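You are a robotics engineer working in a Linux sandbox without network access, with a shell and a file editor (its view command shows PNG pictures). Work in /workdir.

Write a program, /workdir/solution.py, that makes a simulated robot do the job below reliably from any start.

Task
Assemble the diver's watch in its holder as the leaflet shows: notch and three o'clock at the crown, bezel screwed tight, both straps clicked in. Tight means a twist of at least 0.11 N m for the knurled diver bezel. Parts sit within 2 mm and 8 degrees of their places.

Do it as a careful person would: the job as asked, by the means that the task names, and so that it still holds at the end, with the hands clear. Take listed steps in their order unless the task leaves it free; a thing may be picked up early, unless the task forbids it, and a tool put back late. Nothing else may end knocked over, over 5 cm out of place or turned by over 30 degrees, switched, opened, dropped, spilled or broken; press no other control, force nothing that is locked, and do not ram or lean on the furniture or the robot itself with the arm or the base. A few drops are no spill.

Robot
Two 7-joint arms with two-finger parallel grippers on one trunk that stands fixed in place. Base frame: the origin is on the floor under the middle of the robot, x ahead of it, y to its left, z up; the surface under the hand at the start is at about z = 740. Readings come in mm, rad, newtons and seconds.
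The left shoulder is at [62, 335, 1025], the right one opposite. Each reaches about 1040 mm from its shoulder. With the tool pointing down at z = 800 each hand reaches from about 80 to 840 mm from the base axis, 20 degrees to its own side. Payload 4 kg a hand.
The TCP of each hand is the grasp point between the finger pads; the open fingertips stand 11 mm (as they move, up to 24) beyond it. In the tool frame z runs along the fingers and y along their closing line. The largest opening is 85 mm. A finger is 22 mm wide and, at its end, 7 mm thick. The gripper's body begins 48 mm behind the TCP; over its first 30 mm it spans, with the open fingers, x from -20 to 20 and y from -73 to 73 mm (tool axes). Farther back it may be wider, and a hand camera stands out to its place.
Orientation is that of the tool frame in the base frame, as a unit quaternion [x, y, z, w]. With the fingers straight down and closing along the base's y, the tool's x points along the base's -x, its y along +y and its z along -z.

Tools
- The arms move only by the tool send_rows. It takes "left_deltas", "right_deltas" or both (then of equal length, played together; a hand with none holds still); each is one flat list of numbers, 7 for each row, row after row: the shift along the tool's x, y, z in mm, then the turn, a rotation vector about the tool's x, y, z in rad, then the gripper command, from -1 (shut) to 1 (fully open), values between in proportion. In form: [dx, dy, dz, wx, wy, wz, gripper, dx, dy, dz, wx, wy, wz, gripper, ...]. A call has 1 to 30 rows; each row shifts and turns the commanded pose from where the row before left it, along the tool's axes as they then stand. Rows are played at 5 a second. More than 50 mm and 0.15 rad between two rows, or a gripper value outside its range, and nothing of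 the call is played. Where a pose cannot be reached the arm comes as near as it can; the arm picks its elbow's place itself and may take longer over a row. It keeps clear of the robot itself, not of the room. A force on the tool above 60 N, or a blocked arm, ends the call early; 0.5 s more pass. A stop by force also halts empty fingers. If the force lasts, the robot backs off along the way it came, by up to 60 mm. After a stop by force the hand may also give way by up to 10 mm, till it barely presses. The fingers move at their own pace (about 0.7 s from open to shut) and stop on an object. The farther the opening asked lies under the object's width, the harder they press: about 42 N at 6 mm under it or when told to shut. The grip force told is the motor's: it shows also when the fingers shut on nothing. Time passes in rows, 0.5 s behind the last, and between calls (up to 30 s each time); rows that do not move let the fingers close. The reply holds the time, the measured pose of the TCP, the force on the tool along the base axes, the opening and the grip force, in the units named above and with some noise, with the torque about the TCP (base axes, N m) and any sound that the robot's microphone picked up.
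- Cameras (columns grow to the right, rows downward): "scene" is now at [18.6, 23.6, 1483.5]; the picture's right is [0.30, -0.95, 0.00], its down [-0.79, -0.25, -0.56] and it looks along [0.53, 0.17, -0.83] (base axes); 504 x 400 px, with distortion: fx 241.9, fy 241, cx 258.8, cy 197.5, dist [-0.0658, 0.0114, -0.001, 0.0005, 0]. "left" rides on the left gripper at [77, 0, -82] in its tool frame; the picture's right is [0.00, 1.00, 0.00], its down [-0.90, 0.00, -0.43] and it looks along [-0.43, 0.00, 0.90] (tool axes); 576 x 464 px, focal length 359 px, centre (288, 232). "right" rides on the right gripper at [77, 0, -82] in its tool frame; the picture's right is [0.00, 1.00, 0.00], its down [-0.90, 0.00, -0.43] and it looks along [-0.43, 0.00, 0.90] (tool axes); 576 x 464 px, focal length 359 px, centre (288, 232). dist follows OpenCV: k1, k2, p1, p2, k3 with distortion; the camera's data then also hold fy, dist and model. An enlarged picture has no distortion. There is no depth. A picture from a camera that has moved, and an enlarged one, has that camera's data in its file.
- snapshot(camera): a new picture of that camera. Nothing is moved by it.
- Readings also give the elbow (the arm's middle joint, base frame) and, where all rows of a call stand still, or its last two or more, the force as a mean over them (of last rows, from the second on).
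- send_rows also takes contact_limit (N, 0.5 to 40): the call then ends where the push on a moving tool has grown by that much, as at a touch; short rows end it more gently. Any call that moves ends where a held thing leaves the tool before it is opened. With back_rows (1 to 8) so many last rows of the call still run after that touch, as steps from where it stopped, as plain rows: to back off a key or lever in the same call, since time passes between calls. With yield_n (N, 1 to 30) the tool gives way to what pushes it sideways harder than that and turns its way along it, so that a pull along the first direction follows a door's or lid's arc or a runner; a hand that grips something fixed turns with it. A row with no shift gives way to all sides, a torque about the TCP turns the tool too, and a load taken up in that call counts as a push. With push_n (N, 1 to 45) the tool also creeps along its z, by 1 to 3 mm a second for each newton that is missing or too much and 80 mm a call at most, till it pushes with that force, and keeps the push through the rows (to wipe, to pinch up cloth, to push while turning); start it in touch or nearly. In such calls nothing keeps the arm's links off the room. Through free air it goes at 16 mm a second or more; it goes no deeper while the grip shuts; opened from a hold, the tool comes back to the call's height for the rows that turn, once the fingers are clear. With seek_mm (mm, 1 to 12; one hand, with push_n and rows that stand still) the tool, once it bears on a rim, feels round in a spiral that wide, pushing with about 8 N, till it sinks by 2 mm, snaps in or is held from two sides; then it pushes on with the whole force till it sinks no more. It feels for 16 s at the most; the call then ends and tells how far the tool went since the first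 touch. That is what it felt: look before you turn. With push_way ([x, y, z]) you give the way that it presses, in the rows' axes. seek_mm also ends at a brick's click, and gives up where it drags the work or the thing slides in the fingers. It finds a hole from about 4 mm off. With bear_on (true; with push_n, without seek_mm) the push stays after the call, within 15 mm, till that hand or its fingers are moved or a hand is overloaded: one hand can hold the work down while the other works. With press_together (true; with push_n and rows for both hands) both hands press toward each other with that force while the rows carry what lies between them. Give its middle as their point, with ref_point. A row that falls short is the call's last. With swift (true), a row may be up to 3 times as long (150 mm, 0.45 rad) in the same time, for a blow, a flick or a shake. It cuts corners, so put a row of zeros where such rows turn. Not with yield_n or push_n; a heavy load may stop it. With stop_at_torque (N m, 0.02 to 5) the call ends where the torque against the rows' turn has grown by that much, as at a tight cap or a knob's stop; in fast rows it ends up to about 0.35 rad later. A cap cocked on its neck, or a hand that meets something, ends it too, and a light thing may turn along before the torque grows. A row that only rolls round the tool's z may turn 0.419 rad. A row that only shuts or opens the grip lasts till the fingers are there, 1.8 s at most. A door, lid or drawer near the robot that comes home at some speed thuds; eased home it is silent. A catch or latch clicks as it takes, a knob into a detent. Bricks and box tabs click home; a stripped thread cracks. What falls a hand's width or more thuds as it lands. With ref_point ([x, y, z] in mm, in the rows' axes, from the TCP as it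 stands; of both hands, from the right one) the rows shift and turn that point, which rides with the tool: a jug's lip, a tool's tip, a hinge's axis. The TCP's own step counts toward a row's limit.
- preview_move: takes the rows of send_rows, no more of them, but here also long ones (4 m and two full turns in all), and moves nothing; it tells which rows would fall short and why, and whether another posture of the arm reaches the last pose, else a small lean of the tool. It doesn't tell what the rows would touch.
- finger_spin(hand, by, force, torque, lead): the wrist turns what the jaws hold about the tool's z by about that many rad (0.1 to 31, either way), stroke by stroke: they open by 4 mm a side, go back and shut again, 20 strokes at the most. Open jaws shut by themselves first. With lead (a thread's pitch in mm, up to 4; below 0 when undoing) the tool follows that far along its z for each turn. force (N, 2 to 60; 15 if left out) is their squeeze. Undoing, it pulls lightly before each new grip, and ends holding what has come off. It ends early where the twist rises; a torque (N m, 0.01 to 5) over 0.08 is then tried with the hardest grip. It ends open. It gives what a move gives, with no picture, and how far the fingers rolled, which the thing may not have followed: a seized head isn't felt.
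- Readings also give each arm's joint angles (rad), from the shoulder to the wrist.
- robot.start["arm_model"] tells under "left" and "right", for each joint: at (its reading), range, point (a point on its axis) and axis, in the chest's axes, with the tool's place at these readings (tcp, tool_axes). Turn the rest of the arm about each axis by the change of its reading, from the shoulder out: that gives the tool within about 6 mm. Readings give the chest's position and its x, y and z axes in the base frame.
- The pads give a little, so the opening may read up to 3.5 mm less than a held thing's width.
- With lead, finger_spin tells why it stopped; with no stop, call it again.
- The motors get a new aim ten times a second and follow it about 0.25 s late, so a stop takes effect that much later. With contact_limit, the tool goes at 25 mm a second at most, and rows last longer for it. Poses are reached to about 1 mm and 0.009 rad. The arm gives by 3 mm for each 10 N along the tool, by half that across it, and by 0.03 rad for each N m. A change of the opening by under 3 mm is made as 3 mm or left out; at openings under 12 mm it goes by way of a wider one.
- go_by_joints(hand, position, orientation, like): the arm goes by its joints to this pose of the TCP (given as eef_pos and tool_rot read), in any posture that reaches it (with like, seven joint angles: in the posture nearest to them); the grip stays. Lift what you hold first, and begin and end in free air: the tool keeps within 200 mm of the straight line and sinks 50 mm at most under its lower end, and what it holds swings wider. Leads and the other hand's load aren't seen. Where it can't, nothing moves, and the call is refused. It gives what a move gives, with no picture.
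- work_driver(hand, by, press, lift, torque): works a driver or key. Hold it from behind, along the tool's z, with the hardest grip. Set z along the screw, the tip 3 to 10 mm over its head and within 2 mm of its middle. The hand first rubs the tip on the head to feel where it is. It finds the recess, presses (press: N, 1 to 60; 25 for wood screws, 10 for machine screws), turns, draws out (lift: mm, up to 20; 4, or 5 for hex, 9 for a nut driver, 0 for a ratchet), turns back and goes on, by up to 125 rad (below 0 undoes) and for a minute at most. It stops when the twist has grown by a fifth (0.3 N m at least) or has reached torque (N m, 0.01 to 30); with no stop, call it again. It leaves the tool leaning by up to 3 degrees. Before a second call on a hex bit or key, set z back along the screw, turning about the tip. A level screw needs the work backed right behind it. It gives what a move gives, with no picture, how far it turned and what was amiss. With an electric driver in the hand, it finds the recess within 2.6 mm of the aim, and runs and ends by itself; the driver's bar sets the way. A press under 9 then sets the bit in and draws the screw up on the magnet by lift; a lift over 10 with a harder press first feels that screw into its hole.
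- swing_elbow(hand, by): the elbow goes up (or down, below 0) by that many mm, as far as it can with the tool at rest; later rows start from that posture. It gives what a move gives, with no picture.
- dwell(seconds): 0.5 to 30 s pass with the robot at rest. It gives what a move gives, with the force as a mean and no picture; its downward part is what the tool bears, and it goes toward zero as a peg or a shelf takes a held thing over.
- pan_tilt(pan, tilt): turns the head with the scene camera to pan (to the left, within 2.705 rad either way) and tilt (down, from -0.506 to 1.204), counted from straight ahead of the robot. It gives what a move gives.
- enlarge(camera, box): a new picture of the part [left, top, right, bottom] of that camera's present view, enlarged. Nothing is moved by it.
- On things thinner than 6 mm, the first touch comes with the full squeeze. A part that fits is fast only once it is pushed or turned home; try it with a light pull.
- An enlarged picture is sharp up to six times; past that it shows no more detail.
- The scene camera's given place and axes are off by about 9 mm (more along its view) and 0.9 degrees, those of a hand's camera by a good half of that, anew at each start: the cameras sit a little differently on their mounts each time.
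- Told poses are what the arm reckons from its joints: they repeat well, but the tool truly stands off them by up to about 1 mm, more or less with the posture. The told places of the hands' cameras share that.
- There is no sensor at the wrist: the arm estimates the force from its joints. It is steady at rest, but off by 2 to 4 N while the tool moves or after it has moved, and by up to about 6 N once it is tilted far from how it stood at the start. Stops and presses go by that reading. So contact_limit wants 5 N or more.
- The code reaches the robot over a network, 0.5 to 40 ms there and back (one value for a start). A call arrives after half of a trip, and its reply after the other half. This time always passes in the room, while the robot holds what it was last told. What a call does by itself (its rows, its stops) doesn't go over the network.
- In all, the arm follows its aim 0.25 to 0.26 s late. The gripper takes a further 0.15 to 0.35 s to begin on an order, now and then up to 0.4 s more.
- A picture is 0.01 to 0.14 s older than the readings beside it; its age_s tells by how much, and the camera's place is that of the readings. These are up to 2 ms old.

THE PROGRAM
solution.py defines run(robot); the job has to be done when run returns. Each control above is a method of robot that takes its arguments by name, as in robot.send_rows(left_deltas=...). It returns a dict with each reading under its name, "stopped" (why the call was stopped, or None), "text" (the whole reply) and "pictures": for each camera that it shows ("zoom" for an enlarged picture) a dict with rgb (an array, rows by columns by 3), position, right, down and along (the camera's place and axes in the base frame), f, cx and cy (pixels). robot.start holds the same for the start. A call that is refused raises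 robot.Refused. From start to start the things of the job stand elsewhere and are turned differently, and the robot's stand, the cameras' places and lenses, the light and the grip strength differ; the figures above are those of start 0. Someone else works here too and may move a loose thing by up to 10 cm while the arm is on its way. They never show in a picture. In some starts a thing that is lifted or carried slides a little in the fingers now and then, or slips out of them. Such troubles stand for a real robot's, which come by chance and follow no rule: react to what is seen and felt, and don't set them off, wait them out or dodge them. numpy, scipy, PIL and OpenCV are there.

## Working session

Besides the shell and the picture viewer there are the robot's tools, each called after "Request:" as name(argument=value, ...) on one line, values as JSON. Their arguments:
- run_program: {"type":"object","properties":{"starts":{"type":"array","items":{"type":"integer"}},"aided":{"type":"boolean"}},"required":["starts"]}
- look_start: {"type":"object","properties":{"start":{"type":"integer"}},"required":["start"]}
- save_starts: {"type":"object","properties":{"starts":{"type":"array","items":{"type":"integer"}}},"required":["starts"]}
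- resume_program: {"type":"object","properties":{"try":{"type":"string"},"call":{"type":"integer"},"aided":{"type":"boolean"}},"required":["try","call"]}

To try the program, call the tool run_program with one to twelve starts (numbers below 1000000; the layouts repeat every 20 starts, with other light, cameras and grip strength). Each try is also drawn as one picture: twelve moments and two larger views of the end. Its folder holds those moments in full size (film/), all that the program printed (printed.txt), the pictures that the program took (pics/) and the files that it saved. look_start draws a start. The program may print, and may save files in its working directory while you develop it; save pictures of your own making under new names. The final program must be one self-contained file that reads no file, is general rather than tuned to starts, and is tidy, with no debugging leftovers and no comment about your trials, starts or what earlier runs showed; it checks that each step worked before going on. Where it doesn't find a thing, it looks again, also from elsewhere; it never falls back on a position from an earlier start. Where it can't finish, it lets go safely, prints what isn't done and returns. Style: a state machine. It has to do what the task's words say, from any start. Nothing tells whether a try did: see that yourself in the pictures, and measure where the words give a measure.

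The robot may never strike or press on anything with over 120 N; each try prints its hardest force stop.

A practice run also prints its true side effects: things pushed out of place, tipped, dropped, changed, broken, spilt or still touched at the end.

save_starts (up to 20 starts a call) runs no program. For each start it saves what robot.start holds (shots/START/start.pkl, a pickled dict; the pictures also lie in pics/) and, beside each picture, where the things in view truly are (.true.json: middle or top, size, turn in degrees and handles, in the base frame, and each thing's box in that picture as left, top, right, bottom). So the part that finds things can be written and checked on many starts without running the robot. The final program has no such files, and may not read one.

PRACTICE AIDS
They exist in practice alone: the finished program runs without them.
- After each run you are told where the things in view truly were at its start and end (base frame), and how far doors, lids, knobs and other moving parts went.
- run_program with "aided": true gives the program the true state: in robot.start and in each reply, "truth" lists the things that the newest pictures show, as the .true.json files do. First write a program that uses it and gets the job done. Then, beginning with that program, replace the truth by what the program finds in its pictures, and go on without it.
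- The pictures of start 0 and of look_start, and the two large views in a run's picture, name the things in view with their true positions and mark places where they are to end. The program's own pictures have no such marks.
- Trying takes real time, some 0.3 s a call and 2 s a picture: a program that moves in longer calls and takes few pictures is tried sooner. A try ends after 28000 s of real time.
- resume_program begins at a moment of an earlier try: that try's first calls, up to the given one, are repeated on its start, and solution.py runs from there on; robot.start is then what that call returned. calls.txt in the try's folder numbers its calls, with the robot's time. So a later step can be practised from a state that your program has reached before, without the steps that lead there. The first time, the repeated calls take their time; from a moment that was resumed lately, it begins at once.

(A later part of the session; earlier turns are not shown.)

```bash
cd /workdir; cat src/d_arm.py src/z_debug.py
```

```text
# ---------------------------------------------------------------- the arm

DOWN = np.diag([1.0, -1.0, -1.0])      # fingers down, the camera on the side of +x
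UPRIGHT_REACH = 705.0                  # farther from the shoulder than this, the hand has to lean
WRIST_TO_TIPS = 330.0
SMALL_STEP = 2.3                       # the shortest step that the arm follows well


class Trouble(Exception):
    """Something did not go as planned."""


class Arm:
    """An arm with its gripper and camera. Keeps track of the pose that it has commanded."""

    def __init__(self, robot, hand):
        self.robot, self.hand, self.reading, self.heard = robot, hand, robot.start, ""
        self.aim = self.tool
        self.opening = min(self.width, 85.0)
        chest = Pose(robot.start["chest position"], np.array(robot.start["chest axes"]).T)
        self.shoulder = chest(robot.start["arm_model"][hand]["point"][1])
        picture = robot.start["pictures"][hand]
        self.told_mount = self.tool.inverse() * self.camera_of(picture)
        self.camera = Camera(self.told_mount)
        self.frame = np.array(picture["rgb"].shape[1::-1])
        self.focus, self.centre = picture["f"], np.array([picture["cx"], picture["cy"]])

    def read(self, name):
        return self.reading.get(f"{self.hand}_{name}")

    @staticmethod
    def camera_of(picture):
        axes = np.c_[picture["right"], picture["down"], picture["along"]]
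        return Pose(picture["position"], Rotation.from_matrix(axes).as_matrix())

    @property
    def tool(self):
        return Pose(self.read("eef_pos"), Rotation.from_quat(self.read("tool_rot")).as_matrix())

    @property
    def width(self):
        return self.read("width")

    @property
    def tips(self):
        return self.tool([0, 0, tip_length(self.width)])

    @property
    def force(self):
        return np.array(self.read("mean force") or self.read("wrist_force"))

    @property
    def twist(self):
        return self.read("moment")[2]

    @property
    def holds(self):
        return self.read("grip_force") > 2.5 and self.width > 3

    def call(self, control, **arguments):
        reply = getattr(self.robot, control)(**arguments)
        self.heard += "".join(line for line in reply["text"].splitlines() if line.startswith("heard"))
        if "left_eef_pos" in reply:
            self.reading = reply
        return reply

    def bearing(self, pose):
        """To which side of the hand the camera stands, within the range that the wrist can turn through."""
        middle = 5 if self.hand == "left" else 50
        return wrap(pose.yaw - middle) + middle

    def azimuth(self, point):
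        return math.degrees(math.atan2(point[1] - self.shoulder[1], point[0] - self.shoulder[0]))

    def lean(self, point):
        """How far the fingers have to tip outwards to reach a point."""
        beyond = math.dist(point[:2], self.shoulder[:2]) - UPRIGHT_REACH
        return math.degrees(math.asin(np.clip(beyond / WRIST_TO_TIPS, 0, 0.5)))

    def over(self, tips, side, width, pitch=0):
        """The tool's pose with the fingertips at a point and the camera to that side.

        With a pitch the fingers point that much towards the side, and their low corners are at the point.
        """
        azimuth = self.azimuth(tips)
        if pitch:
            return Pose(tips, turn(z=side) @ turn(y=-pitch) @ DOWN) * Pose((11, 0, -tip_length(width)))
        axes = turn(z=azimuth) @ turn(y=-self.lean(tips)) @ turn(z=side - azimuth) @ DOWN
        return Pose(tips, axes) * Pose((0, 0, -tip_length(width)))

    def way_to(self, goal, step, turn_step):
        """Evenly spaced poses from the commanded one to a goal, turning the way that the wrist can."""
        start, sides = self.aim, (self.bearing(self.aim), self.bearing(goal))
        first, last = turn(z=-sides[0]) @ start.R, turn(z=-sides[1]) @ goal.R
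        nod = Rotation.from_matrix(last @ first.T).as_rotvec(degrees=True)
        count = math.ceil(max(np.linalg.norm(goal.p - start.p) / step,
                              (abs(sides[1] - sides[0]) + np.linalg.norm(nod)) / turn_step, 0.5))
        return [Pose(start.p + share * (goal.p - start.p),
                     turn(z=sides[0] + share * (sides[1] - sides[0])) @ turn(*(share * nod)) @ first)
                for share in np.arange(1, count + 1) / count]

    def rows_to(self, goal, step, turn_step):
        for pose in self.way_to(goal, step, turn_step):
            change, self.aim = self.aim.inverse() * pose, pose
            yield [*change.p, *Rotation.from_matrix(change.R).as_rotvec()]

    def move(self, *goals, step=25.0, turn_step=8.0, rest=1, may_stop=False, **options):
        """Go through the goals, then stand still for some rows. Tells whether the move was stopped."""
        rows = [row for goal in goals for row in self.rows_to(goal, step, turn_step)] + [[0] * 6] * rest
        for first in range(0, len(rows), 30):
            numbers = [float(v) for row in rows[first:first + 30] for v in (*row, self.opening / 42.5 - 1)]
            stopped = self.call("send_rows", **{f"{self.hand}_deltas": numbers}, **options)["stopped"]
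            if stopped:
                self.aim = self.tool
                if may_stop:
                    return True
                raise Trouble(stopped)
        return False

    def cross_to(self, goal):
        """Move in legs, and raise the elbow whenever a turn of the hand has swung it out towards the wall."""
        for leg in self.way_to(goal, 1000, 65):
            self.move(leg)
            elbow = Pose(self.shoulder, turn(z=self.azimuth(leg.p))).local(self.read("elbow"))
            if elbow[1] > 25 and self.read("elbow")[1] > self.shoulder[1] > 0:
                self.call("swing_elbow", hand=self.hand, by=40)

    def swing_to(self, goal):
        """Go by the joints, into the posture that has the elbow up and so away from any wall."""
        azimuth = math.radians(self.azimuth(goal.p))
        posture = [-azimuth, 0.4, 0, 1.8, 0, 1, azimuth - math.radians(self.bearing(goal))]
        stopped = self.call("go_by_joints", hand=self.hand, position=goal.p.tolist(), like=posture,
                            orientation=Rotation.from_matrix(goal.R).as_quat().tolist())["stopped"]
        self.aim = self.tool
        if stopped:
            raise Trouble(stopped)
        self.move(rest=2)

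    def shift(self, by, **options):
        return self.move(self.aim.shifted(by), **options)

    def relax(self):
        """Stop pushing: command the pose that the hand has."""
        self.move(Pose(self.tool.p, self.aim.R), step=4, may_stop=True)

    def rise(self, by):
        """Straight up, gently when it is not far."""
        if by > 1:
            self.shift(UP * by, step=6 if by < 40 else 12, rest=0)

    def open_to(self, width):
        if abs(width - self.opening) > 0.1:
            self.opening = float(np.clip(width, 0, 85))
            if self.move(rest=3, may_stop=True):
                self.move(rest=3, may_stop=True)

    def land(self, goal, within=0.3, back=UP):
        """Come to a pose exactly: each approach scatters a little, so repeat it until one is good."""
        tips = [0, 0, tip_length(self.width)]
        for attempt in range(12):
            self.move(goal.shifted(3 * back), goal, step=6)
            miss = self.tool(tips) - goal(tips)
            if math.hypot(*miss[:2]) < within * (1 + attempt / 12) and abs(miss[2]) < 0.4:
                return
            if miss @ back > 2.5 or miss @ back > 1 and attempt > 1:
                break
            self.aim = self.aim.shifted(miss * max(0.3, 0.8 / (attempt + 1)))
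        if np.linalg.norm(miss) > 1:
            raise Trouble("something is in the way of the hand")

    def feel(self, way, depth, limit):
        """Step along a way until the push has grown to the limit. Returns the push."""
        self.move(rest=2)
        idle, push, count = self.force, 0.0, math.ceil(depth / SMALL_STEP)
        for _ in range(count):
            self.shift(way * SMALL_STEP, rest=2)
            push = (idle - self.force) @ way
            if push > limit:
                break
        return push

    def picture(self, corner, share):
        """An enlarged picture of a share of the camera's view, from that corner on."""
        corner = np.clip(corner, 0, (1 - share) * self.frame)
        bounds = [round(v) for v in (*corner, *(corner + share * self.frame))]
        picture = self.call("enlarge", camera=self.hand, box=bounds)["pictures"]["zoom"]
        axes = self.camera_of(picture).R @ self.told_mount.R.T
        return View(self.camera, picture, Pose(self.tool.p, axes), self.width)

    def look(self, point, size):
        """An enlarged picture that shows at least size mm round a point."""
        seen = (self.tool * self.camera.mount).local(point)
        share = np.clip(self.focus * size / seen[2] / self.frame[1], 1 / 6, 1)
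        return self.picture(self.centre + self.focus * seen[:2] / seen[2] - share * self.frame / 2, share)

    def look_down_from(self, eye):
        """Enlarged pictures that together show all there is under a place, bar the strip behind the fingers."""
        self.rise(TABLE_Z + 150 - self.tips[2])
        self.open_to(85)
        self.swing_to(Pose(eye, turn(z=-90) @ DOWN) * self.told_mount.inverse())
        views = [self.picture(self.frame * [across, down], 0.38) for down in (0, 0.36) for across in (0, 0.31, 0.62)]
        self.swing_to(self.over([*eye[:2], TABLE_Z + 180], 0, 85))
        return views

    def park(self):
        """Up and out of the other hand's way, to its own side."""
        self.rise(TABLE_Z + 260 - self.tips[2])
        self.cross_to(Pose([self.aim.p[0], 1.15 * self.shoulder[1], self.aim.p[2]], self.aim.R))




# ======== development only ========
import pickle as _pk, time as _time, traceback as _tb
np.set_printoptions(suppress=True, precision=2, linewidth=200)
_D = dict(job=None, n=0, views=0, state="", log=open("log.txt", "w"), truth={})
def _log(*a):
    print(*a, file=_D["log"], flush=True)
def _ps(p): return "%s yaw %.1f tilt %.1f" % (p.p, p.yaw, p.tilt)
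def _rel(p):
    j = _D["job"]
    return _ps(j.holder.inverse() * p) if j and j.holder else _ps(p)
_call = Arm.call
def _dcall(self, control, **k):
    r = _call(self, control, **k); _D["n"] += 1
    extra = [x for x in r["text"].splitlines() if x.startswith(("heard", "stopped")) or _D["state"] == "TURN_OVER" and not x.startswith(("left_", "right_", "time", "chest", "head", "truth", "pic"))]
    if extra: _log("      !", _D["n"], control, [x[:160] for x in extra])
    if control == "send_rows" and _D["state"] in ("CLICK", "TIGHTEN", "SLIDE_IN", "LAY_ON", "CENTRE", "SQUARE", "NUDGE") and _D["job"].holder:
        h = _D["job"].holder
        _log("      .", _D["n"], "tips", h.local(self.tips), "b %.1f" % wrap(self.tool.yaw - h.yaw), "F", self.force @ h.R, "Mz", self.twist, "w", self.width, self.read("grip_force"))
    if control == "send_rows" and _D["state"] == "TURN_OVER":
        _log("      .", _D["n"], self.hand, "tips", self.tips, "z", self.tool.R[:, 2], "off %.1f" % np.linalg.norm(self.tool.p - self.aim.p), "F", self.force, "w", self.width, self.read("grip_force"), self.read("joint angles"))
    if "left_elbow" in r and r["left_elbow"][1] > _D.get("elbow", 300) + 10:
        _D["elbow"] = r["left_elbow"][1]; _log("      elbow", r["left_elbow"], self.tool.p, r["left_joint angles"])
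    for t in r.get("truth", []):
        if any(w in t["name"] for w in ("diver", "casing", "dial movement", "orange dial", "parts board")):
            v = (t["centre"], t["yaw"], t["tilt"], t["foot_top_z"])
            if _D["truth"].get(t["name"]) != v:
                _D["truth"][t["name"]] = v; _log("      T", t["name"], *v)
    return r
Arm.call = _dcall
_picture = Arm.picture
def _dpicture(self, *a):
    v = _picture(self, *a); _D["views"] += 1; v.id = _D["views"]
    j = _D["job"]; P = lambda p: None if p is None else (p.p, p.R)
    _pk.dump(dict(rgb=v.rgb, f=v.f, centre=v.centre, tool=P(v.tool), width=v.width, mount=P(v.camera.mount), white=v.camera.white,
                  state=_D["state"], step=len(STEPS) - len(j.steps), holder=P(j.holder), case=P(j.case), held=P(j.held), part=P(j.part), truth=dict(_D["truth"])),
             open("v%03d.pkl" % v.id, "wb"))
    return v
Arm.picture = _dpicture
_fit = fit
def fit(views, thing, pose, doubt, others=(), about=None):
    p, met = _fit(views, thing, pose, doubt, others, about)
    d = (about or pose).inverse() * p * pose.inverse() * (about or pose)
    _log("    fit", thing.name, [v.id for v in views], _rel(p), "met %.2f" % met, "moved", d.p, Rotation.from_matrix(d.R).as_rotvec(degrees=True))
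    _pk.dump((thing.name, [v.id for v in views], (p.p, p.R), met, (pose.p, pose.R), doubt, [(t.name, (q.p, q.R)) for t, q in others], about and (about.p, about.R), _D["state"]), open("fits.pkl", "ab"))
    return p, met
_calibrate = calibrate
def calibrate(camera, told, holder, sightings):
    h, miss = _calibrate(camera, told, holder, sightings)
    d = told.inverse() * camera.mount
    _log("    cal", d.p, Rotation.from_matrix(d.R).as_rotvec(degrees=True), _ps(h), "miss %.2f" % miss)
    return h, miss
_survey = survey
def survey(views, things, middle, taken):
    r = _survey(views, things, middle, taken)
    for t, ps_ in r.items(): _log("    survey", t.name, [(*np.round(p.p[:2]).tolist(), round(p.yaw)) for p in ps_])
    return r
_land = Arm.land
def _dland(self, goal, *a, **k):
    n = _D["n"]
    try: _land(self, goal, *a, **k)
    finally:
        t = [0, 0, tip_length(self.width)]
        _log("    land", _D["n"] - n, self.tool(t) - goal(t), "F", self.force)
Arm.land = _dland
_P = lambda p: None if p is None else (p.p, p.R)
_Q = lambda p: None if p is None else Pose(*p)
def _snap(j, name):
    a = j.arm
    _pk.dump(dict(n=_D["n"], state=name, step=len(STEPS) - len(j.steps), holder=_P(j.holder), case=_P(j.case), part=_P(j.part), held=_P(j.held), placed=j.placed,
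                  places={t.name: [_P(p) for p in ps] for t, ps in j.places.items()}, aim=_P(a.aim), opening=a.opening, shoulder=a.shoulder, told=_P(a.told_mount), mount=_P(a.camera.mount),
                  white=a.camera.white, frame=a.frame, focus=a.focus, centre=a.centre, heard=a.heard, boards=[(BOARDS.index(b), _P(p)) for b, p in j.boards], grip=j.grip and (_P(j.grip.tool), j.grip.waist, j.grip.width, j.grip.pitch, j.grip.grounded, j.grip.proper), troubles=j.troubles, lost_at=_P(j.lost_at), tries={k.name: v for k, v in j.tries.items() if k.name != name}), open("snap.pkl", "ab"))
def _restore(robot, d):
    _init = Arm.__init__
    def init(a, robot, hand):
        a.robot, a.hand, a.reading, a.heard = robot, hand, robot.start, d["heard"]
        if hand == "right":
            a.shoulder = d["shoulder"] * [1, -1, 1]
            if "right_eef_pos" in robot.start: a.aim, a.opening = a.tool, min(85, a.width)
            return
        a.aim, a.opening, a.shoulder, a.told_mount = _Q(d["aim"]) or a.tool, d["opening"], d["shoulder"], _Q(d["told"])
        a.camera = Camera(_Q(d["mount"])); a.camera.white = d["white"]; a.frame, a.focus, a.centre = d["frame"], d["focus"], d["centre"]
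    Arm.__init__ = init
    j = Assembly(robot); _D["n"] = d["n"]; _D["job"] = j
    j.steps = STEPS[d["step"]:]; j.calibrated = True
    j.holder, j.case, j.part, j.held, j.placed = _Q(d["holder"]), _Q(d["case"]), _Q(d["part"]), _Q(d["held"]), d["placed"]
    by = {t.name: t for t in SURVEY_ORDER + [HOLDER]}
    j.places = {by[k]: [_Q(p) for p in v] for k, v in d["places"].items()}
    j.tries = Counter({State[k]: v for k, v in d["tries"].items()})
    j.boards = [(BOARDS[i], _Q(p)) for i, p in d.get("boards", [])]; j.troubles = d.get("troubles", 0); j.lost_at = _Q(d.get("lost_at"))
    j.grip = d.get("grip") and Grip(_Q(d["grip"][0]), *d["grip"][1:])
    return j
def _resume(b):
    import base64
    d = _D["snap"] = _pk.loads(base64.b64decode(b))
    return lambda robot: _restore(robot, d).run(State[d["state"]])
def _wrap(name):
    f = getattr(Assembly, name.lower())
    def g(self):
        _D["job"], _D["state"] = self, name
        _snap(self, name)
        if _D.get("stop") == (name, len(STEPS) - len(self.steps)): return State.END
        _log("%s %s  call %d t %.0f cpu %.0f w %.1f/%.1f" % (name, self.step.thing.name if self.steps else "", _D["n"], self.arm.reading["time_s"], _time.process_time(), self.arm.width, self.arm.reading["left_grip_force"]),
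             ("holder " + _ps(self.holder)) if name == "FIND" and len(self.steps) == 9 else "")
        try: return f(self)
        except Exception as e:
            _log("  TROUBLE", repr(e)); raise
    setattr(Assembly, name.lower(), g)
for _s in State:
    if hasattr(Assembly, _s.name.lower()): _wrap(_s.name)
_grips = Assembly.grips
def _dgrips(self):
    g = sorted(_grips(self), key=lambda o: o[0])
    for c, x in g[:1]: _log("    grip of", len(g), "part", _ps(self.part), "cost %.0f" % c, "side %.0f" % x.tool.yaw, "tips", x.tool([0, 0, tip_length(x.width)]) - self.part.p, "pitch", x.pitch, "grounded", x.grounded, "proper", x.proper)
    return g
Assembly.grips = _dgrips
def _stress(drops=1, only=range(9), seed=0):
    rng = np.random.default_rng(seed + int(_time.time())); done = Counter(); cross = Arm.cross_to
    def cross_to(a, goal):
        j = _D["job"]; n = len(STEPS) - len(j.steps)
        if j.held is None or _D["state"] not in ("SET_DOWN", "SLIDE_IN", "LAY_ON") or done[n] >= drops or n not in only: return cross(a, goal)
        done[n] += 1; j.troubles = 0
        way = a.way_to(goal, 25, 8); k = int(rng.integers(0, max(1, len(way) - 1)))
        rows = list(a.rows_to(goal, 25, 8))[:k + 3]
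        _log("  DROP at row", k, "of", len(way))
        a.opening = a.width - 3
        a.call("send_rows", left_deltas=[float(v) for i, r in enumerate(rows) for v in (*r, ((j.grip.width + 8) if i >= k else j.grip.width - j.step.squeeze) / 42.5 - 1)])
        a.opening, a.aim = j.grip.width + 8, a.tool
        a.move(rest=3, may_stop=True)
        raise Trouble("dropped on purpose")
    Arm.cross_to = cross_to
```

```bash
cd /workdir; head -c 29000 src/e_job.py
```

```text
# ---------------------------------------------------------------- the job

class State(Enum):
    """For each part: FIND, PICK, one way of putting it, CHECK, then perhaps one way of fastening it."""
    FIND_HOLDER = auto()
    CALIBRATE = auto()
    FIND = auto()
    PICK = auto()
    SET_ASIDE = auto()
    TURN_OVER = auto()
    SET_DOWN = auto()
    SLIDE_IN = auto()
    LAY_ON = auto()
    CHECK = auto()
    CENTRE = auto()
    TIGHTEN = auto()
    SQUARE = auto()
    CLICK = auto()
    NEXT = auto()
    REVIEW = auto()
    NUDGE = auto()
    RECOVER = auto()
    GIVE_UP = auto()
    LEAVE = auto()
    END = auto()


@dataclass(eq=False)
class Step:
    thing: Thing
    seat: tuple                  # where it belongs, in the frame of the case
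    waists: list                 # where the fingers can close on it: x, y, the camera's side, the width there
    brim: float                  # the height in its own frame up to which they touch it
    depth: float                 # how far below the brim the fingertips should go
    put: State
    fasten: State = State.NEXT
    ahead: float = 0.0           # how far from the waist, towards the camera, the middle of the fingers stands
    only_way: bool = False       # no grip but the first leaves the fingers room at the seat
    proud: float = 0.0           # how far above its seat it rests until it is fastened
    inside: bool = False         # it lies inside the case, where the fingers cannot follow it
    squeeze: float = 2.8         # by how much the fingers are told to close beyond its width

    @property
    def width(self):
        return self.waists[0][3]


@dataclass
class Grip:
    tool: Pose
    waist: np.ndarray            # the point between the fingers, in the part's frame
    width: float
    pitch: float
    grounded: bool               # the fingertips go down until they touch
    proper: bool                 # the part can be taken to its seat like this


def diameters(width, first=0, sides=range(-45, 135, 15)):
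    return [(0, 0, first + side, width) for side in sorted(sides, key=abs)]


def crossways(*places):
    return [(0, y, 90, width) for y, width in places]


STEPS = [
    Step(CASE, (0, 0, 0), diameters(46.3, 90, range(-30, 31, 15)), 6.7, 3.7, State.SET_DOWN, only_way=True),
    Step(RING, (0, 0, 2), diameters(37.7), 5.25, 3.4, State.SET_DOWN, inside=True),
    Step(MOVEMENT, (0, 0, 2.2), diameters(38), 5.5, 3.4, State.SET_DOWN, inside=True),
    Step(CROWN, (19.4, 0, 0.2), [(7.15, 0, 0, 8.3)], 4.9, 3.3, State.SLIDE_IN, State.NUDGE, ahead=9, only_way=True),
    Step(DIAL_RING, (0, 0, 7.8), diameters(37.7), 2, 3.8, State.SET_DOWN, inside=True),
    Step(CRYSTAL, (0, 0, 9.9), diameters(38.3), 2.65, 3.5, State.SET_DOWN, inside=True),
    Step(BEZEL, (0, 0, 6.9), diameters(46.5), 5.7, 4.2, State.LAY_ON, State.TIGHTEN, proud=1.5),
    Step(SHORT_STRAP, (0, 68.5, 2.1), crossways((-25.5, 23.4), (-14, 22.9), (-2, 22.3), (12, 22)), 3.4, 5.4,
         State.LAY_ON, State.CLICK, proud=1.2, squeeze=6.5),
    Step(LONG_STRAP, (0, -81.25, 2.1), crossways((38.25, 23.4), (24, 22.9), (10, 22.4), (-4, 21.9), (-18, 21.4)), 3.4, 5.4,
         State.LAY_ON, State.CLICK, proud=1.2, squeeze=5)]
CROWN_STEP = STEPS[3]
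SURVEY_ORDER = [BEZEL, DIAL_RING, RING, CASE, LONG_STRAP, SHORT_STRAP, MOVEMENT, CROWN, CRYSTAL]

OUTLOOKS = [(450, 180, 1200), (380, 250, 1160), (400, 30, 1160), (560, 60, 1160), (560, 280, 1160)]
HOLDER_HEIGHT = 24.0
STAND = -5.0                          # heights count from the holder's top
LEVELS = (STAND, -15, -24, 2, 11)     # what a part may lie on: a stand, a board, the mat, a rail, the case
CLEAR = 21.0                          # what is this far above the holder's top passes over everything
BITE, CORNER_BITE = 2.7, 1.5          # how far the fingers have to reach below a brim to hold
CORNER_PITCH = 45                     # so pitched, the fingers' corners pinch what is too flat for their ends
RIM = 11.9                            # fingertips this far above it just clear the open case
BEZEL_WIDTH, BEZEL_GRIP = 46.5, 8.6
CROWN_END, CASE_PLAY = 30.3, 1.0
MAX_TROUBLES = 8
MEETING = np.array([450.0, 0.0, TABLE_Z + 130])     # where the hands meet
_ROLL = -45


class Assembly:
    def __init__(self, robot):
        self.robot, self.arm, self.helper = robot, Arm(robot, "left"), Arm(robot, "right")
        self.steps = list(STEPS)
        self.outlooks = itertools.cycle(OUTLOOKS)
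        self.overview = None          # the latest wide views
        self.calibrated = False
        self.holder = None            # poses in the base frame
        self.case = None
        self.part = None
        self.places = {}              # where each part may be, the likeliest first
        self.boards = []              # (board, pose)
        self.grip = None
        self.grips_tried = []         # the tool's poses in grips that have failed
        self.held = None              # the part's pose in the tool frame while it is held
        self.lost_at = None           # about where the part was when it slipped out
        self.placed = False           # the part has been let go at its seat
        self.troubles = 0             # what has gone wrong with this part so far
        self.tries = Counter()        # how often each state has been entered for this part

    def run(self, state=State.FIND_HOLDER):
        while state is not State.END:
            self.tries[state] += 1
            try:
                state = getattr(self, state.name.lower())()
            except (Trouble, self.robot.Refused) as trouble:
                print(f"{state.name}, {self.step.thing.name if self.steps else 'watch'}: {trouble}")
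                self.troubles += 1
                if state in (State.GIVE_UP, State.LEAVE):
                    state = State.LEAVE if state is State.GIVE_UP else State.END
                else:
                    state = State.GIVE_UP if self.troubles > MAX_TROUBLES else State.RECOVER

    @property
    def step(self):
        return self.steps[0]

    @property
    def seat(self):
        return (self.case or self.holder) * Pose(self.step.seat)

    @property
    def rest(self):
        """Where the part lies once it is let go, before it is fastened."""
        return self.seat.shifted(UP * self.step.proud)

    @property
    def watch(self):
        """The parts that are in place, with their poses."""
        return [(step.thing, self.case * Pose(step.seat)) for step in STEPS if step not in self.steps]

    def relief(self):
        """The heights of all that is known, bar the part itself and the stand that it lies on."""
        bodies = [(thing.solids, pose) for thing, pose in [(HOLDER, self.holder), *self.watch]]
        bodies += [([box(-x, x, -y, y, 0, 12)], pose) for step in self.steps[1:]
                   for (x, y), pose in zip([step.thing.covers], self.places[step.thing])]
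        for board, pose in self.boards:
            stands = [(solids, pose * Pose((*at, 0))) for at, solids in board.values()]
            bodies += [(BOARD, pose)] + [stand for stand in stands if math.dist(stand[1].p, self.part.p) > 5]
        return Relief(self.holder.p, bodies)

    # ------------------------------------------------------------ moving and looking

    def lowest(self, tool):
        """The height of the lowest point of the fingers and of what they hold, with the tool at a pose."""
        points = finger_ends(self.arm.width)
        if self.held is not None:
            points = np.r_[points, outline(self.step.thing.solids, self.held, UP, 3)[0]]
        return tool(points)[:, 2].min()

    def travel_over(self, goal):
        """Up, then across to above a pose of the tool, clear of everything."""
        arm, clear = self.arm, self.holder.p[2] + CLEAR
        arm.rise(clear - 1 - self.lowest(arm.aim))
        margin = 0
        if self.held is None:
            arm.opening, margin = 85.0, tip_length(0) - tip_length(arm.width)
        arm.cross_to(goal.shifted(UP * max(0, clear + margin - self.lowest(goal))))

    def travel(self, tips, side):
        self.travel_over(self.arm.over(tips, side, 0))

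    def views_of(self, point, side, size):
        """Two views of a point. The hand steps aside towards the holder, and stays aside if it holds a part."""
        axes = turn(z=side)
        across = math.copysign(40, (self.holder.p - point) @ axes[:, 1])
        views = []
        for aside in ((-45, across, 0), (0, 0, 0) if self.held is None else (-45, -across, 0)):
            self.travel(point + axes @ aside, side)
            views.append(self.arm.look(point, size))
        return views

    def look_round(self, things, taken):
        """Take wide views from the next outlook and note where the things may be."""
        self.overview = self.arm.look_down_from(next(self.outlooks))
        self.read_overview(things, taken)

    def read_overview(self, things, taken):
        top = self.holder.p[2] if self.holder else TABLE_Z + HOLDER_HEIGHT
        self.places = survey(self.overview, things, [*self.overview[0].eye.p[:2], top], taken)
        if self.lost_at:
            self.places[self.step.thing].insert(1, self.lost_at)
            self.lost_at = None

    def inspect(self, guess):
        """The part's pose if it lies near a guess, or None. It is sought on a stand first, then lying anyhow."""
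        thing, levels = self.step.thing, self.holder.p[2] + np.array(LEVELS)
        if thing.round:
            square = [pose.yaw for board, pose in self.boards if thing in board] or [self.holder.yaw]
            guess = guess.facing(self.arm.azimuth(guess.p) if self.arm.lean(guess.p) else square[0])
        elif thing is CASE:
            guess = guess.facing(self.holder.yaw + wrap(guess.yaw - self.holder.yaw, 180))
        span = 30 if self.troubles else 20
        views = self.views_of(guess([0, 0, thing.top]), guess.yaw + self.step.waists[0][2], 2 * (thing.reach + span) - 10)
        pose, met = locate(views, thing, guess, span, levels[:1], [(0, 0)], self.watch)
        if self.troubles or met < 1.3 * thing.sure or pose.tilt > 4 or abs(pose.p[2] - levels[0]) > 2.5:
            pose, met = max((pose, met), locate(views, thing, guess, span, levels, [(0, 0)] + thing.leans, self.watch),
                            key=lambda result: result[1])
        if met < thing.sure:
            return None
        level = levels[np.abs(levels - pose.p[2]).argmin()]
        if abs(level - pose.p[2]) < 2.5 and pose.tilt < 4:
            pose = fit_level(views, thing, pose.shifted(UP * (level - pose.p[2]) / 2), self.watch)[0]
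            pose.p[2] = level
        if thing is CASE:
            self.travel(pose([50, 0, 0]), pose.yaw)
            if not hole_is_ahead(self.arm.look(pose([0, 0, 5]), 55), pose):
                pose = pose.facing(pose.yaw + 180)
        return pose

    def measure_case(self, views=None):
        """Find where the case stands in the play that the holder gives it."""
        views = views or self.views_of(self.holder([0, 0, 6]), self.holder.yaw, 75)
        others = self.watch[1:] + ([(self.step.thing, self.rest)] if self.placed and self.case else [])
        pose, met = fit_level(views, CASE, self.case or self.holder, others)
        free, free_met = fit(views, CASE, pose, (1.5, 1.5, 2.5, 4, 4, 2), others)
        lifted = free_met > 1.25 * met and (free.p[2] - self.holder.p[2] > 2.2 or free.tilt > 3.5)
        if met < CASE.sure or lifted or np.linalg.norm(pose.p - self.holder.p) > 2.5:
            raise Trouble("the case is not seated in the holder")
        self.case = pose

    def measure_hold(self):
        """Look how the part sits in the fingers now."""
        arm, thing = self.arm, self.step.thing
        self.need_hold()
        expected = arm.tool * self.held
        view = arm.look(expected([0, 0, thing.top / 2]), 2 * thing.reach + 22)
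        fingertips = Pose(arm.tips, arm.tool.R)
        (pose, met), (slid, slid_met) = (fit([view], thing, expected, doubt, about=fingertips) for doubt in
                                         ((0.3, 0.15, 0.1, 0.3, 1.5, 1), (3, 0.2, 2, 0.5, 8, 5)))
        if slid_met > 1.2 * met:
            pose, met = slid, slid_met
        if met > thing.sure:
            self.held = arm.tool.inverse() * pose

    def need_hold(self):
        if not self.arm.holds:
            raise Trouble("it has slipped out of the fingers")

    def carry_to(self, target):
        """Bring the part above a pose, and return the tool's pose that puts it there."""
        self.travel_over(target * self.held.inverse())
        self.measure_hold()
        return target * self.held.inverse()

    def let_go(self):
        self.need_hold()
        self.arm.open_to(self.grip.width + 8)
        self.held, self.placed = None, True
        return State.CHECK

    # ------------------------------------------------------------ getting ready

    def find_holder(self):
        self.helper.park()
        self.holder, self.arm.camera.mount = None, self.arm.told_mount
        self.look_round([HOLDER], [])
        if not self.places[HOLDER]:
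            raise Trouble("the holder is not in sight")
        self.holder = self.places[HOLDER][0]
        return State.CALIBRATE

    def calibrate(self):
        """Learn how the camera sits on the hand from views of the holder, and the height by touching it."""
        arm, first, sightings = self.arm, self.holder, []
        for side, aside in ((0, (0, 0, 70)), (0, (-60, 45, 45)), (90, (0, 0, 45)), (90, (-50, -45, 110)),
                            (-90, (0, 0, 110)), (-90, (-60, 45, 45)), (-90, (0, 0, 35))):
            self.travel(self.holder.p + turn(z=side) @ aside, side)
            view = arm.look(self.holder([0, 0, -10]), 125)
            attitudes = [turn(z=self.holder.yaw + swing) for swing in (-3, 0, 3)]
            guesses = []
            for z in (-8, 0, 8) if len(sightings) < 3 else (0,):
                found = zip(search(view, HOLDER, self.holder([0, 0, HOLDER.top + z]), 25, attitudes), attitudes)
                (top, _), attitude = max(found, key=lambda result: result[0][1])
                guesses.append(Pose(top - UP * HOLDER.top, attitude))
            seen, met = max((fit([view], HOLDER, guess, (2, 2, 5, 1, 1, 2)) for guess in guesses),
                            key=lambda result: result[1])
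            if met > HOLDER.sure:
                sightings.append((view, view.eye, seen))
                self.holder, miss = calibrate(arm.camera, arm.told_mount, first, sightings)
            if not sightings:
                raise Trouble("that is not the holder")
        if len(sightings) < 6 or miss > 0.5:
            raise Trouble("the views of the holder do not agree")
        self.holder = self.holder.level()
        higher = self.touch(self.holder.p + UP * 15, self.holder.yaw, 30) - self.holder.p[2]
        self.holder = self.holder.shifted(UP * higher)
        arm.camera.mount = arm.camera.mount.shifted(-UP * higher)
        arm.camera.white = whiteness(sightings[-1][0], self.holder)
        self.read_overview(SURVEY_ORDER, [(HOLDER, self.holder)])
        poses = [board_under(self.places, board, self.holder.p[2] + STAND) for board in BOARDS]
        self.boards = [(board, pose) for board, pose in zip(BOARDS, poses) if pose]
        self.calibrated, self.troubles = True, 0
        return State.FIND

    def touch(self, above, side, depth):
        """The height of what the shut fingers meet under a point."""
        arm = self.arm
        self.travel(above, side)
        arm.open_to(0)
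        arm.move(arm.over(above, side, 0), step=8)
        if arm.feel(-UP, depth, 5) < 5:
            raise Trouble("the fingers met nothing")
        return arm.tips[2]

    # ------------------------------------------------------------ one part

    def find(self):
        step, self.placed = self.step, False
        for outlooks_left in range(len(OUTLOOKS), -1, -1):
            while self.places[step.thing]:
                self.part = self.inspect(self.places[step.thing].pop(0))
                if self.part:
                    self.places[step.thing].insert(0, self.part)
                    near = math.dist(self.part.p[:2], self.seat.p[:2]) < 5
                    self.placed = near and (self.tries[State.CENTRE] < 4 if step.inside else not self.tries[State.CHECK])
                    return State.CHECK if self.placed else State.PICK
            if outlooks_left:
                left = [other.thing for other in self.steps]
                self.look_round([thing for thing in SURVEY_ORDER if thing in left], [(HOLDER, self.holder), *self.watch])
        print(f"The {step.thing.name} is nowhere to be seen.")
        return State.GIVE_UP

    def grips(self):
        """The ways to take the part that leave room for the fingers, each with its cost."""
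        arm, step, part, relief = self.arm, self.step, self.part, self.relief()
        stances = [(step.ahead, 0, 0)] + [(ahead, 0, 20) for ahead in (0, 7, -7) if ahead != step.ahead]
        if step.thing.round and step.brim < BITE + 0.5:
            stances.append((0, CORNER_PITCH, 40))
        for (rank, (x, y, side, width)), (ahead, pitch, cost) in itertools.product(enumerate(step.waists), stances):
            waist, across = np.array([x, y, step.brim]), part.R @ turn(z=side)[:, 1]
            side, slope = math.degrees(math.atan2(across[1], across[0])) - 90, abs(across[2])
            if pitch:
                azimuth = arm.azimuth(part.p)
                side = azimuth + 90 + wrap(side - azimuth - 90, 180)
                cost += abs(side - azimuth - 75) / 5 if 45 < side - azimuth < 110 else math.inf
            tips = part(waist) + turn(z=side) @ [ahead, 0, -step.depth - slope * width / 2]
            width *= math.sqrt(1 - slope ** 2)
            tool = arm.over(tips, side, width, pitch)
            ends = tool(finger_ends(width, 9))
            higher = max(0.0, (relief.under(ends) - ends[:, 2]).max())
            if step.depth - higher < (CORNER_BITE if pitch else BITE) or slope > (0.2 if step.thing.round else 0.7):
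                continue
            first = rank == 0 and ahead == step.ahead
            proper = slope < 0.08 and part.tilt < (20 if step.thing.reach < 20 else 6) and (first or not step.only_way)
            cost += rank * (not pitch) + 100 * slope + 60 * (not proper) + 4 * higher
            cost += 100 * sum(math.dist(tool.p, other.p) < 8 and abs(wrap(tool.yaw - other.yaw, 180)) < 25
                              for other in self.grips_tried)
            yield cost, Grip(tool.shifted(UP * higher), waist, width, pitch, higher > 0, proper)

    def pick(self):
        arm, step, part = self.arm, self.step, self.part
        cost, grip = min(self.grips(), key=lambda option: option[0], default=(math.inf, None))
        if cost == math.inf:
            raise Trouble("there is no room for the fingers")
        self.grip = grip
        self.grips_tried.append(grip.tool)
        self.travel_over(grip.tool)
        arm.open_to(grip.width + 9)
        arm.move(grip.tool.shifted(UP * 5), step=5, contact_limit=8)
        arm.land(grip.tool.shifted(UP * 0.6 * grip.grounded))
        if grip.grounded:
            arm.shift(-UP * SMALL_STEP)
        arm.open_to(grip.width - step.squeeze)
        if not arm.holds or arm.width > grip.width + 2.5:
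            raise Trouble("the fingers did not get hold of it")
        self.grips_tried, arm.heard = [], ""
        if step.thing.round and not step.thing.key and grip.proper:
            part = part.facing(grip.tool.yaw + (self.seat.yaw - arm.azimuth(self.seat.p) - 75 if grip.pitch else 0))
        self.held = arm.tool.inverse() * part
        if not grip.proper:
            return State.SET_ASIDE
        square = turn(x=-math.degrees(math.asin(self.held.R[1, 2]))) @ self.held.R
        self.held = Pose(self.held(grip.waist) * [1, 0, 1] - square @ grip.waist, square)
        return step.put

    def free_spot(self, arm, tool, part, ys):
        """The nearest place with a y in that range where a part so held can lie flat and be taken again."""
        step, relief = self.steps[0], self.relief()
        (x, y, _, width), (half_x, half_y), flat = step.waists[0], np.add(step.thing.covers, 5), Pose(R=turn(z=part.yaw))
        needed = np.r_[flat(box(-half_x, half_x, -half_y, half_y, 0, 0).face(2)),
                       flat(Tube(0, width / 2 + 20, 0, 0, (x, y)).face(2)), tool(finger_ends(arm.width, 12)) - part.p]
        x, y = grid(self.holder.p[0] - 110, self.holder.p[0] + 130, *ys, 6)
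        heights = relief.under(np.c_[x, y][:, None] + needed[:, :2])
        spots = np.c_[x, y, heights.max(1)]
        costs = np.linalg.norm(spots - part.p, axis=1) + [20 * self.arm.lean(spot) for spot in spots]
        return Pose(spots[np.argmin(costs + 1000 * np.ptp(heights, axis=1))], flat.R)

    def lay_down(self, arm, spot):
        """From above a spot, lower what the hand holds until it bears on it, and let go."""
        arm.feel(-UP, arm.tips[2] - spot.p[2], 2.5)
        arm.relax()
        arm.open_to(arm.width + 9)
        self.places[self.steps[0].thing] = [spot]

    def set_aside(self):
        """Lay a part that leant or was hemmed in on a free place, to take it properly from there."""
        arm = self.arm
        spot = self.free_spot(arm, self.grip.tool, self.part, self.holder.p[1] + np.array([-200, 220]))
        goal = self.grip.tool.shifted(spot.p - self.part.p)
        goal = goal.shifted(UP * (spot.p[2] + 4 - self.lowest(goal)))
        self.travel_over(goal)
        arm.move(goal, step=5, contact_limit=8)
        self.lay_down(arm, spot)
        self.held = None
        if self.tries[State.SET_ASIDE] > 2:
            raise Trouble("it does not come to lie flat")
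        return State.FIND

    def turn_over(self):
        """Hold the part out to the other hand, which takes it from the far side and lays it down right way up."""
        arm, helper, step = self.arm, self.helper, self.steps[0]
        upright = self.held * Pose((0, 0, step.thing.height), turn(y=180))
        fingers_at = upright.local(arm.tool.local(arm.tips))
        across = upright.R[1]
        if step.thing.reach < 40:
            x, y, side, width = 0, 0, math.degrees(math.atan2(across[1], across[0])), step.width
        else:
            x, y, side, width = max(step.waists, key=lambda waist: abs(waist[1] - fingers_at[1]))
        options = []
        for half_turn in (0, 180):
            taking = Pose((x, y, step.brim - step.depth - 1), turn(z=side + half_turn) @ DOWN) * Pose((0, 0, -tip_length(width)))
            options.append(taking)
        giving = Pose(MEETING, turn(z=-90) @ turn(y=-90) @ DOWN @ turn(z=_ROLL)) * Pose((0, 0, -tip_length(arm.width)))
        taking = max(options, key=lambda taking: (giving * upright * taking).R[2, 0])
        helper.opening = width + 12
        self.travel_over(arm.over(MEETING + np.array([0, 60, 0]), 0, 0))
        arm.cross_to(giving)
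        goal = arm.tool * upright * taking
        helper.swing_to(helper.over(MEETING + np.array([0, -280, 60]), helper.bearing(goal), 0))
        helper.cross_to(goal * Pose((0, 0, -120)))
        helper.move(goal * Pose((0, 0, -15)), step=10)
        helper.move(goal, step=4, may_stop=True, contact_limit=8)
        helper.open_to(width - step.squeeze - 2)
        if not helper.holds:
            raise Trouble("the other hand did not get hold of it")
        arm.open_to(arm.width + 12)
        self.held = None
        arm.move(arm.aim * Pose((0, 0, -60)), step=10)
        arm.cross_to(arm.over(MEETING + np.array([0, 280, 60]), 0, 0))
        part = Pose(MEETING, turn(z=self.holder.yaw))
        tool = part * taking
        if step.thing.round:
            part = part.facing(part.yaw + 45 - tool.yaw)
        elif abs(wrap(tool.yaw - 45)) > 90:
            part = part.facing(part.yaw + 180)
        spot = self.free_spot(helper, part * taking, part, (-100, 100))
        helper.cross_to(spot.shifted(UP * 70) * taking)
        helper.move(spot.shifted(UP * 8) * taking, step=8, contact_limit=8)
        self.lay_down(helper, spot)
        helper.park()
        return State.FIND

    def set_down(self):
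        """Lower the part as far as the fingers can go with it, and let it drop the rest."""
        arm, step = self.arm, self.step
        goal = self.carry_to(self.seat.shifted(UP * 0.3))
        if step.inside:
            tips = goal([(*at, tip_length(arm.width)) for at in corners(11, arm.width / 2)])
            goal = goal.shifted(UP * max(0, self.holder.p[2] + RIM - tips[:, 2].min()))
        arm.move(goal.shifted(UP * 8), step=6, rest=0)
        arm.land(goal)
        return self.let_go()

    def slide_in(self):
        """Line the crown's stem up with the hole, and push it in until the knob meets the case."""
        arm, outwards, run_up = self.arm, self.case.R[:, 0], 17.5
        goal = self.carry_to(self.seat.shifted(outwards * run_up))
        arm.move(goal.shifted(3 * outwards), step=5, contact_limit=12)
        arm.land(goal, back=outwards)
        arm.feel(-outwards, run_up + 4, 3.5)
        if self.seat.local((arm.tool * self.held).p)[0] > 1.5:
            arm.move(goal.shifted(3 * outwards), step=4)
            raise Trouble("the stem does not go into its hole")
        arm.shift(outwards * ((arm.tool.p - arm.aim.p) @ outwards - 0.5), step=4)
        return self.let_go()

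    def lay_on(self):
        """Lower the part until it bears on the case."""
        arm, step = self.arm, self.step
        above, width = self.rest.shifted(UP * 5), arm.width
        goal = self.carry_to(above)
        arm.move(goal.shifted(UP * 5), step=6, rest=0)
        arm.land(goal)
        if arm.width > width + 2:             # squashed rubber has sprung back
            self.measure_hold()
            arm.land(above * self.held.inverse())
        arm.feel(-UP, 9, 3)
        if self.rest.local(arm.tool(self.held(self.grip.waist)))[2] - step.brim > 1.2:
            raise Trouble("it catches on the case")
        arm.relax()
        return self.let_go()

    def check(self):
        """Look whether the part has come to rest at its seat."""
        step = self.step
        views = self.views_of((self.seat.p + self.holder.p) / 2 + UP * 6, self.holder.yaw, 70 + math.hypot(*step.seat[:2]))
        self.places[step.thing].insert(0, self.seat)
        try:
            self.measure_case(views)
        finally:
            self.placed = False
        if step.thing is CASE:
            return State.NEXT
        self.part, met = find_near(views, step.thing, self.rest, (1, 0, 0) if step.thing is CROWN else UP, self.watch)
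        off = self.rest.inverse() * self.part
        if met < step.thing.sure:
            raise Trouble("it is not at its seat")
        if step.thing is CROWN:
            self.placed = math.hypot(*off.p[1:]) < 3
        else:
            self.placed = np.linalg.norm(off.p) < (1.8 if step.inside else 2.5) and off.tilt < 3.5 and abs(off.yaw) < 6
        if self.placed:
            return step.fasten
        if step.inside and self.tries[State.CENTRE] < 4:
            self.placed = True
            return State.CENTRE
        raise Trouble("it lies askew")

    def centre(self):
        """Push a part that hangs on the rim towards the middle, so that it drops in."""
        arm, step, off = self.arm, self.step, self.part.p - self.case.p
        side = wrap(math.degrees(math.atan2(off[1], off[0])) + 90 + 45, 180) - 45
        tips = self.case([0, 0, RIM])
        self.travel(tips, side)
        arm.open_to(step.width + 16)
        arm.move(arm.over(tips + UP * 5, side, step.width), step=5, contact_limit=12)
        arm.land(arm.over(tips, side, step.width))
        arm.open_to(step.width)
        arm.open_to(step.width + 8)
        return State.CHECK

    def tighten(self):
        """Screw the bezel down in strokes that keep clear of the crown, until it takes a firm twist."""
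        arm, step, tips = self.arm, self.step, self.case([0, 0, BEZEL_GRIP])
        start, end = (arm.over(tips, self.holder.yaw + swing, step.width) for swing in (48, -48))
        self.travel(tips, start.yaw)
        snug = False
        for _ in range(24):
            arm.open_to(step.width + 8)
            arm.land(start, within=0.5)
            if not snug:
                arm.open_to(step.width - step.squeeze - 0.7)
                snug = arm.move(end, turn_step=5.7, may_stop=True, stop_at_torque=0.2)
                continue
            arm.open_to(step.width - 10)
            idle = arm.twist
            for angle in range(3, 96, 3):
                arm.move(Pose(start.p, turn(z=-angle) @ start.R), rest=2)
                if arm.twist - idle > 0.3:
                    arm.move(Pose(start.p, turn(z=4.5 - angle) @ start.R))
                    arm.open_to(step.width + 8)
                    return State.SQUARE
            snug = False
        raise Trouble("the bezel does not get tight")

    def square(self):
        """Turn the watch back to the middle of the play that the holder gives it."
```

```bash
cd /workdir; tail -c +29001 src/e_job.py
```

```text
""
        arm = self.arm
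        self.measure_case()
        off = wrap(self.case.yaw - self.holder.yaw)
        if abs(off) < 0.7 or self.tries[State.SQUARE] > 3:
            return State.NEXT if self.steps else State.NUDGE
        tips = self.case([0, 0, BEZEL_GRIP])
        arm.open_to(BEZEL_WIDTH + 8)
        arm.land(arm.over(tips, self.holder.yaw + off, BEZEL_WIDTH))
        arm.open_to(BEZEL_WIDTH - 3)
        arm.move(Pose(arm.aim.p, turn(z=-off) @ arm.aim.R))
        arm.open_to(BEZEL_WIDTH + 8)
        return State.SQUARE

    def click(self):
        """Press the strap's end down between the lugs, leaning on the bezel so that the case cannot tip."""
        arm, side = self.arm, self.case.yaw + 90
        outwards = self.case.R[:, 1] * np.sign(self.step.seat[1])
        above, slant = self.case.p + outwards * 35.2 + UP * 9.5, 0.35 + 0.1 * min(self.tries[State.CLICK], 3)
        self.travel(above, side)
        arm.open_to(0)
        arm.land(arm.over(above, side, 0))
        arm.move(rest=2)
        idle, push = arm.force, np.zeros(3)
        for _ in range(18):
            if "snap" in arm.heard or push[2] > 46:
                break
            inwards = np.clip((max(5, slant * (push[2] + 4)) - push @ outwards) / 1.5, -2, 3)
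            arm.shift(-UP * SMALL_STEP - outwards * inwards, rest=2)
            push = arm.force - idle
        arm.move(Pose(arm.tool.p + outwards, arm.aim.R), step=4)
        if "snap" not in arm.heard:
            self.placed = False
            raise Trouble("it does not click in")
        self.measure_case()
        return State.NEXT

    def next(self):
        self.steps.pop(0)
        self.placed, self.troubles, self.tries, self.grips_tried = False, 0, Counter(), []
        return State.FIND if self.steps else State.SQUARE

    # ------------------------------------------------------------ the whole watch

    def nudge(self):
        """Push the crown home with the edge of the shut fingers, and draw back slowly so that it does not sag."""
        arm, outwards = self.arm, self.case.R[:, 0]
        home = self.case([CROWN_END + 11, 0, 2])
        self.travel(home + 14 * outwards, self.case.yaw)
        arm.open_to(0)
        goal = arm.over(home, self.case.yaw, 0)
        arm.move(goal.shifted(14 * outwards), step=5, contact_limit=12)
        arm.move(goal.shifted(3 * outwards), step=2.5)
        arm.feel(-outwards, 14, 5)
        out = self.holder.local(arm.tips)[0] - 11 - CROWN_END + CASE_PLAY
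        arm.move(goal.shifted(3 * outwards), step=0.4, rest=2)
        if out < -3:
            self.steps, self.placed = self.steps or [CROWN_STEP], False
            raise Trouble("the crown is not in the case")
        if out > 1.5:
            raise Trouble("the crown does not go home")
        self.measure_case()
        return State.NEXT if self.steps else State.REVIEW

    def review(self):
        """Nothing holds the crown in, so look whether it has stayed."""
        views = self.views_of(self.holder([10, 0, 6]), self.holder.yaw, 80)
        self.measure_case(views)
        others = dict(self.watch)
        seat = others.pop(CROWN)
        crown, met = find_near(views, CROWN, seat, (1, 0, 0), others.items())
        if met < CROWN.sure or np.linalg.norm(crown.p - seat.p) > 1.5:
            raise Trouble("the crown is not at its seat")
        print("The watch is assembled.")
        return State.LEAVE

    # ------------------------------------------------------------ trouble and ending

    def recover(self):
        """Get the hand free, and choose where to take up the work again."""
        arm = self.arm
        arm.relax()
        if not self.calibrated:
            return State.FIND_HOLDER
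        if not self.steps:
            return State.NUDGE
        if self.held is not None and arm.holds:
            if self.case and self.grip.proper:
                self.measure_case()
            return self.step.put if self.grip.proper else State.SET_ASIDE
        if self.held is not None:
            self.lost_at, self.held = (arm.tool * self.held).level(), None
            self.lost_at.p[2] = self.holder.p[2] + STAND
            self.places[self.step.thing] = []
        arm.open_to(max(arm.opening, self.step.width + 8))
        return State.CHECK if self.placed else State.FIND

    def give_up(self):
        """Put back what the hand holds."""
        arm = self.arm
        print("Not done:", ", ".join(step.thing.name for step in self.steps) or "the last look at the crown")
        arm.relax()
        if self.held is not None and arm.holds:
            arm.move(self.carry_to(self.part), step=4, may_stop=True, contact_limit=8)
        return State.LEAVE

    def leave(self):
        arm = self.arm
        arm.open_to(max(arm.opening, arm.width + 8))
        arm.rise(TABLE_Z + 170 - arm.tips[2])
        return State.END


def run(robot):
    Assembly(robot).run()
```

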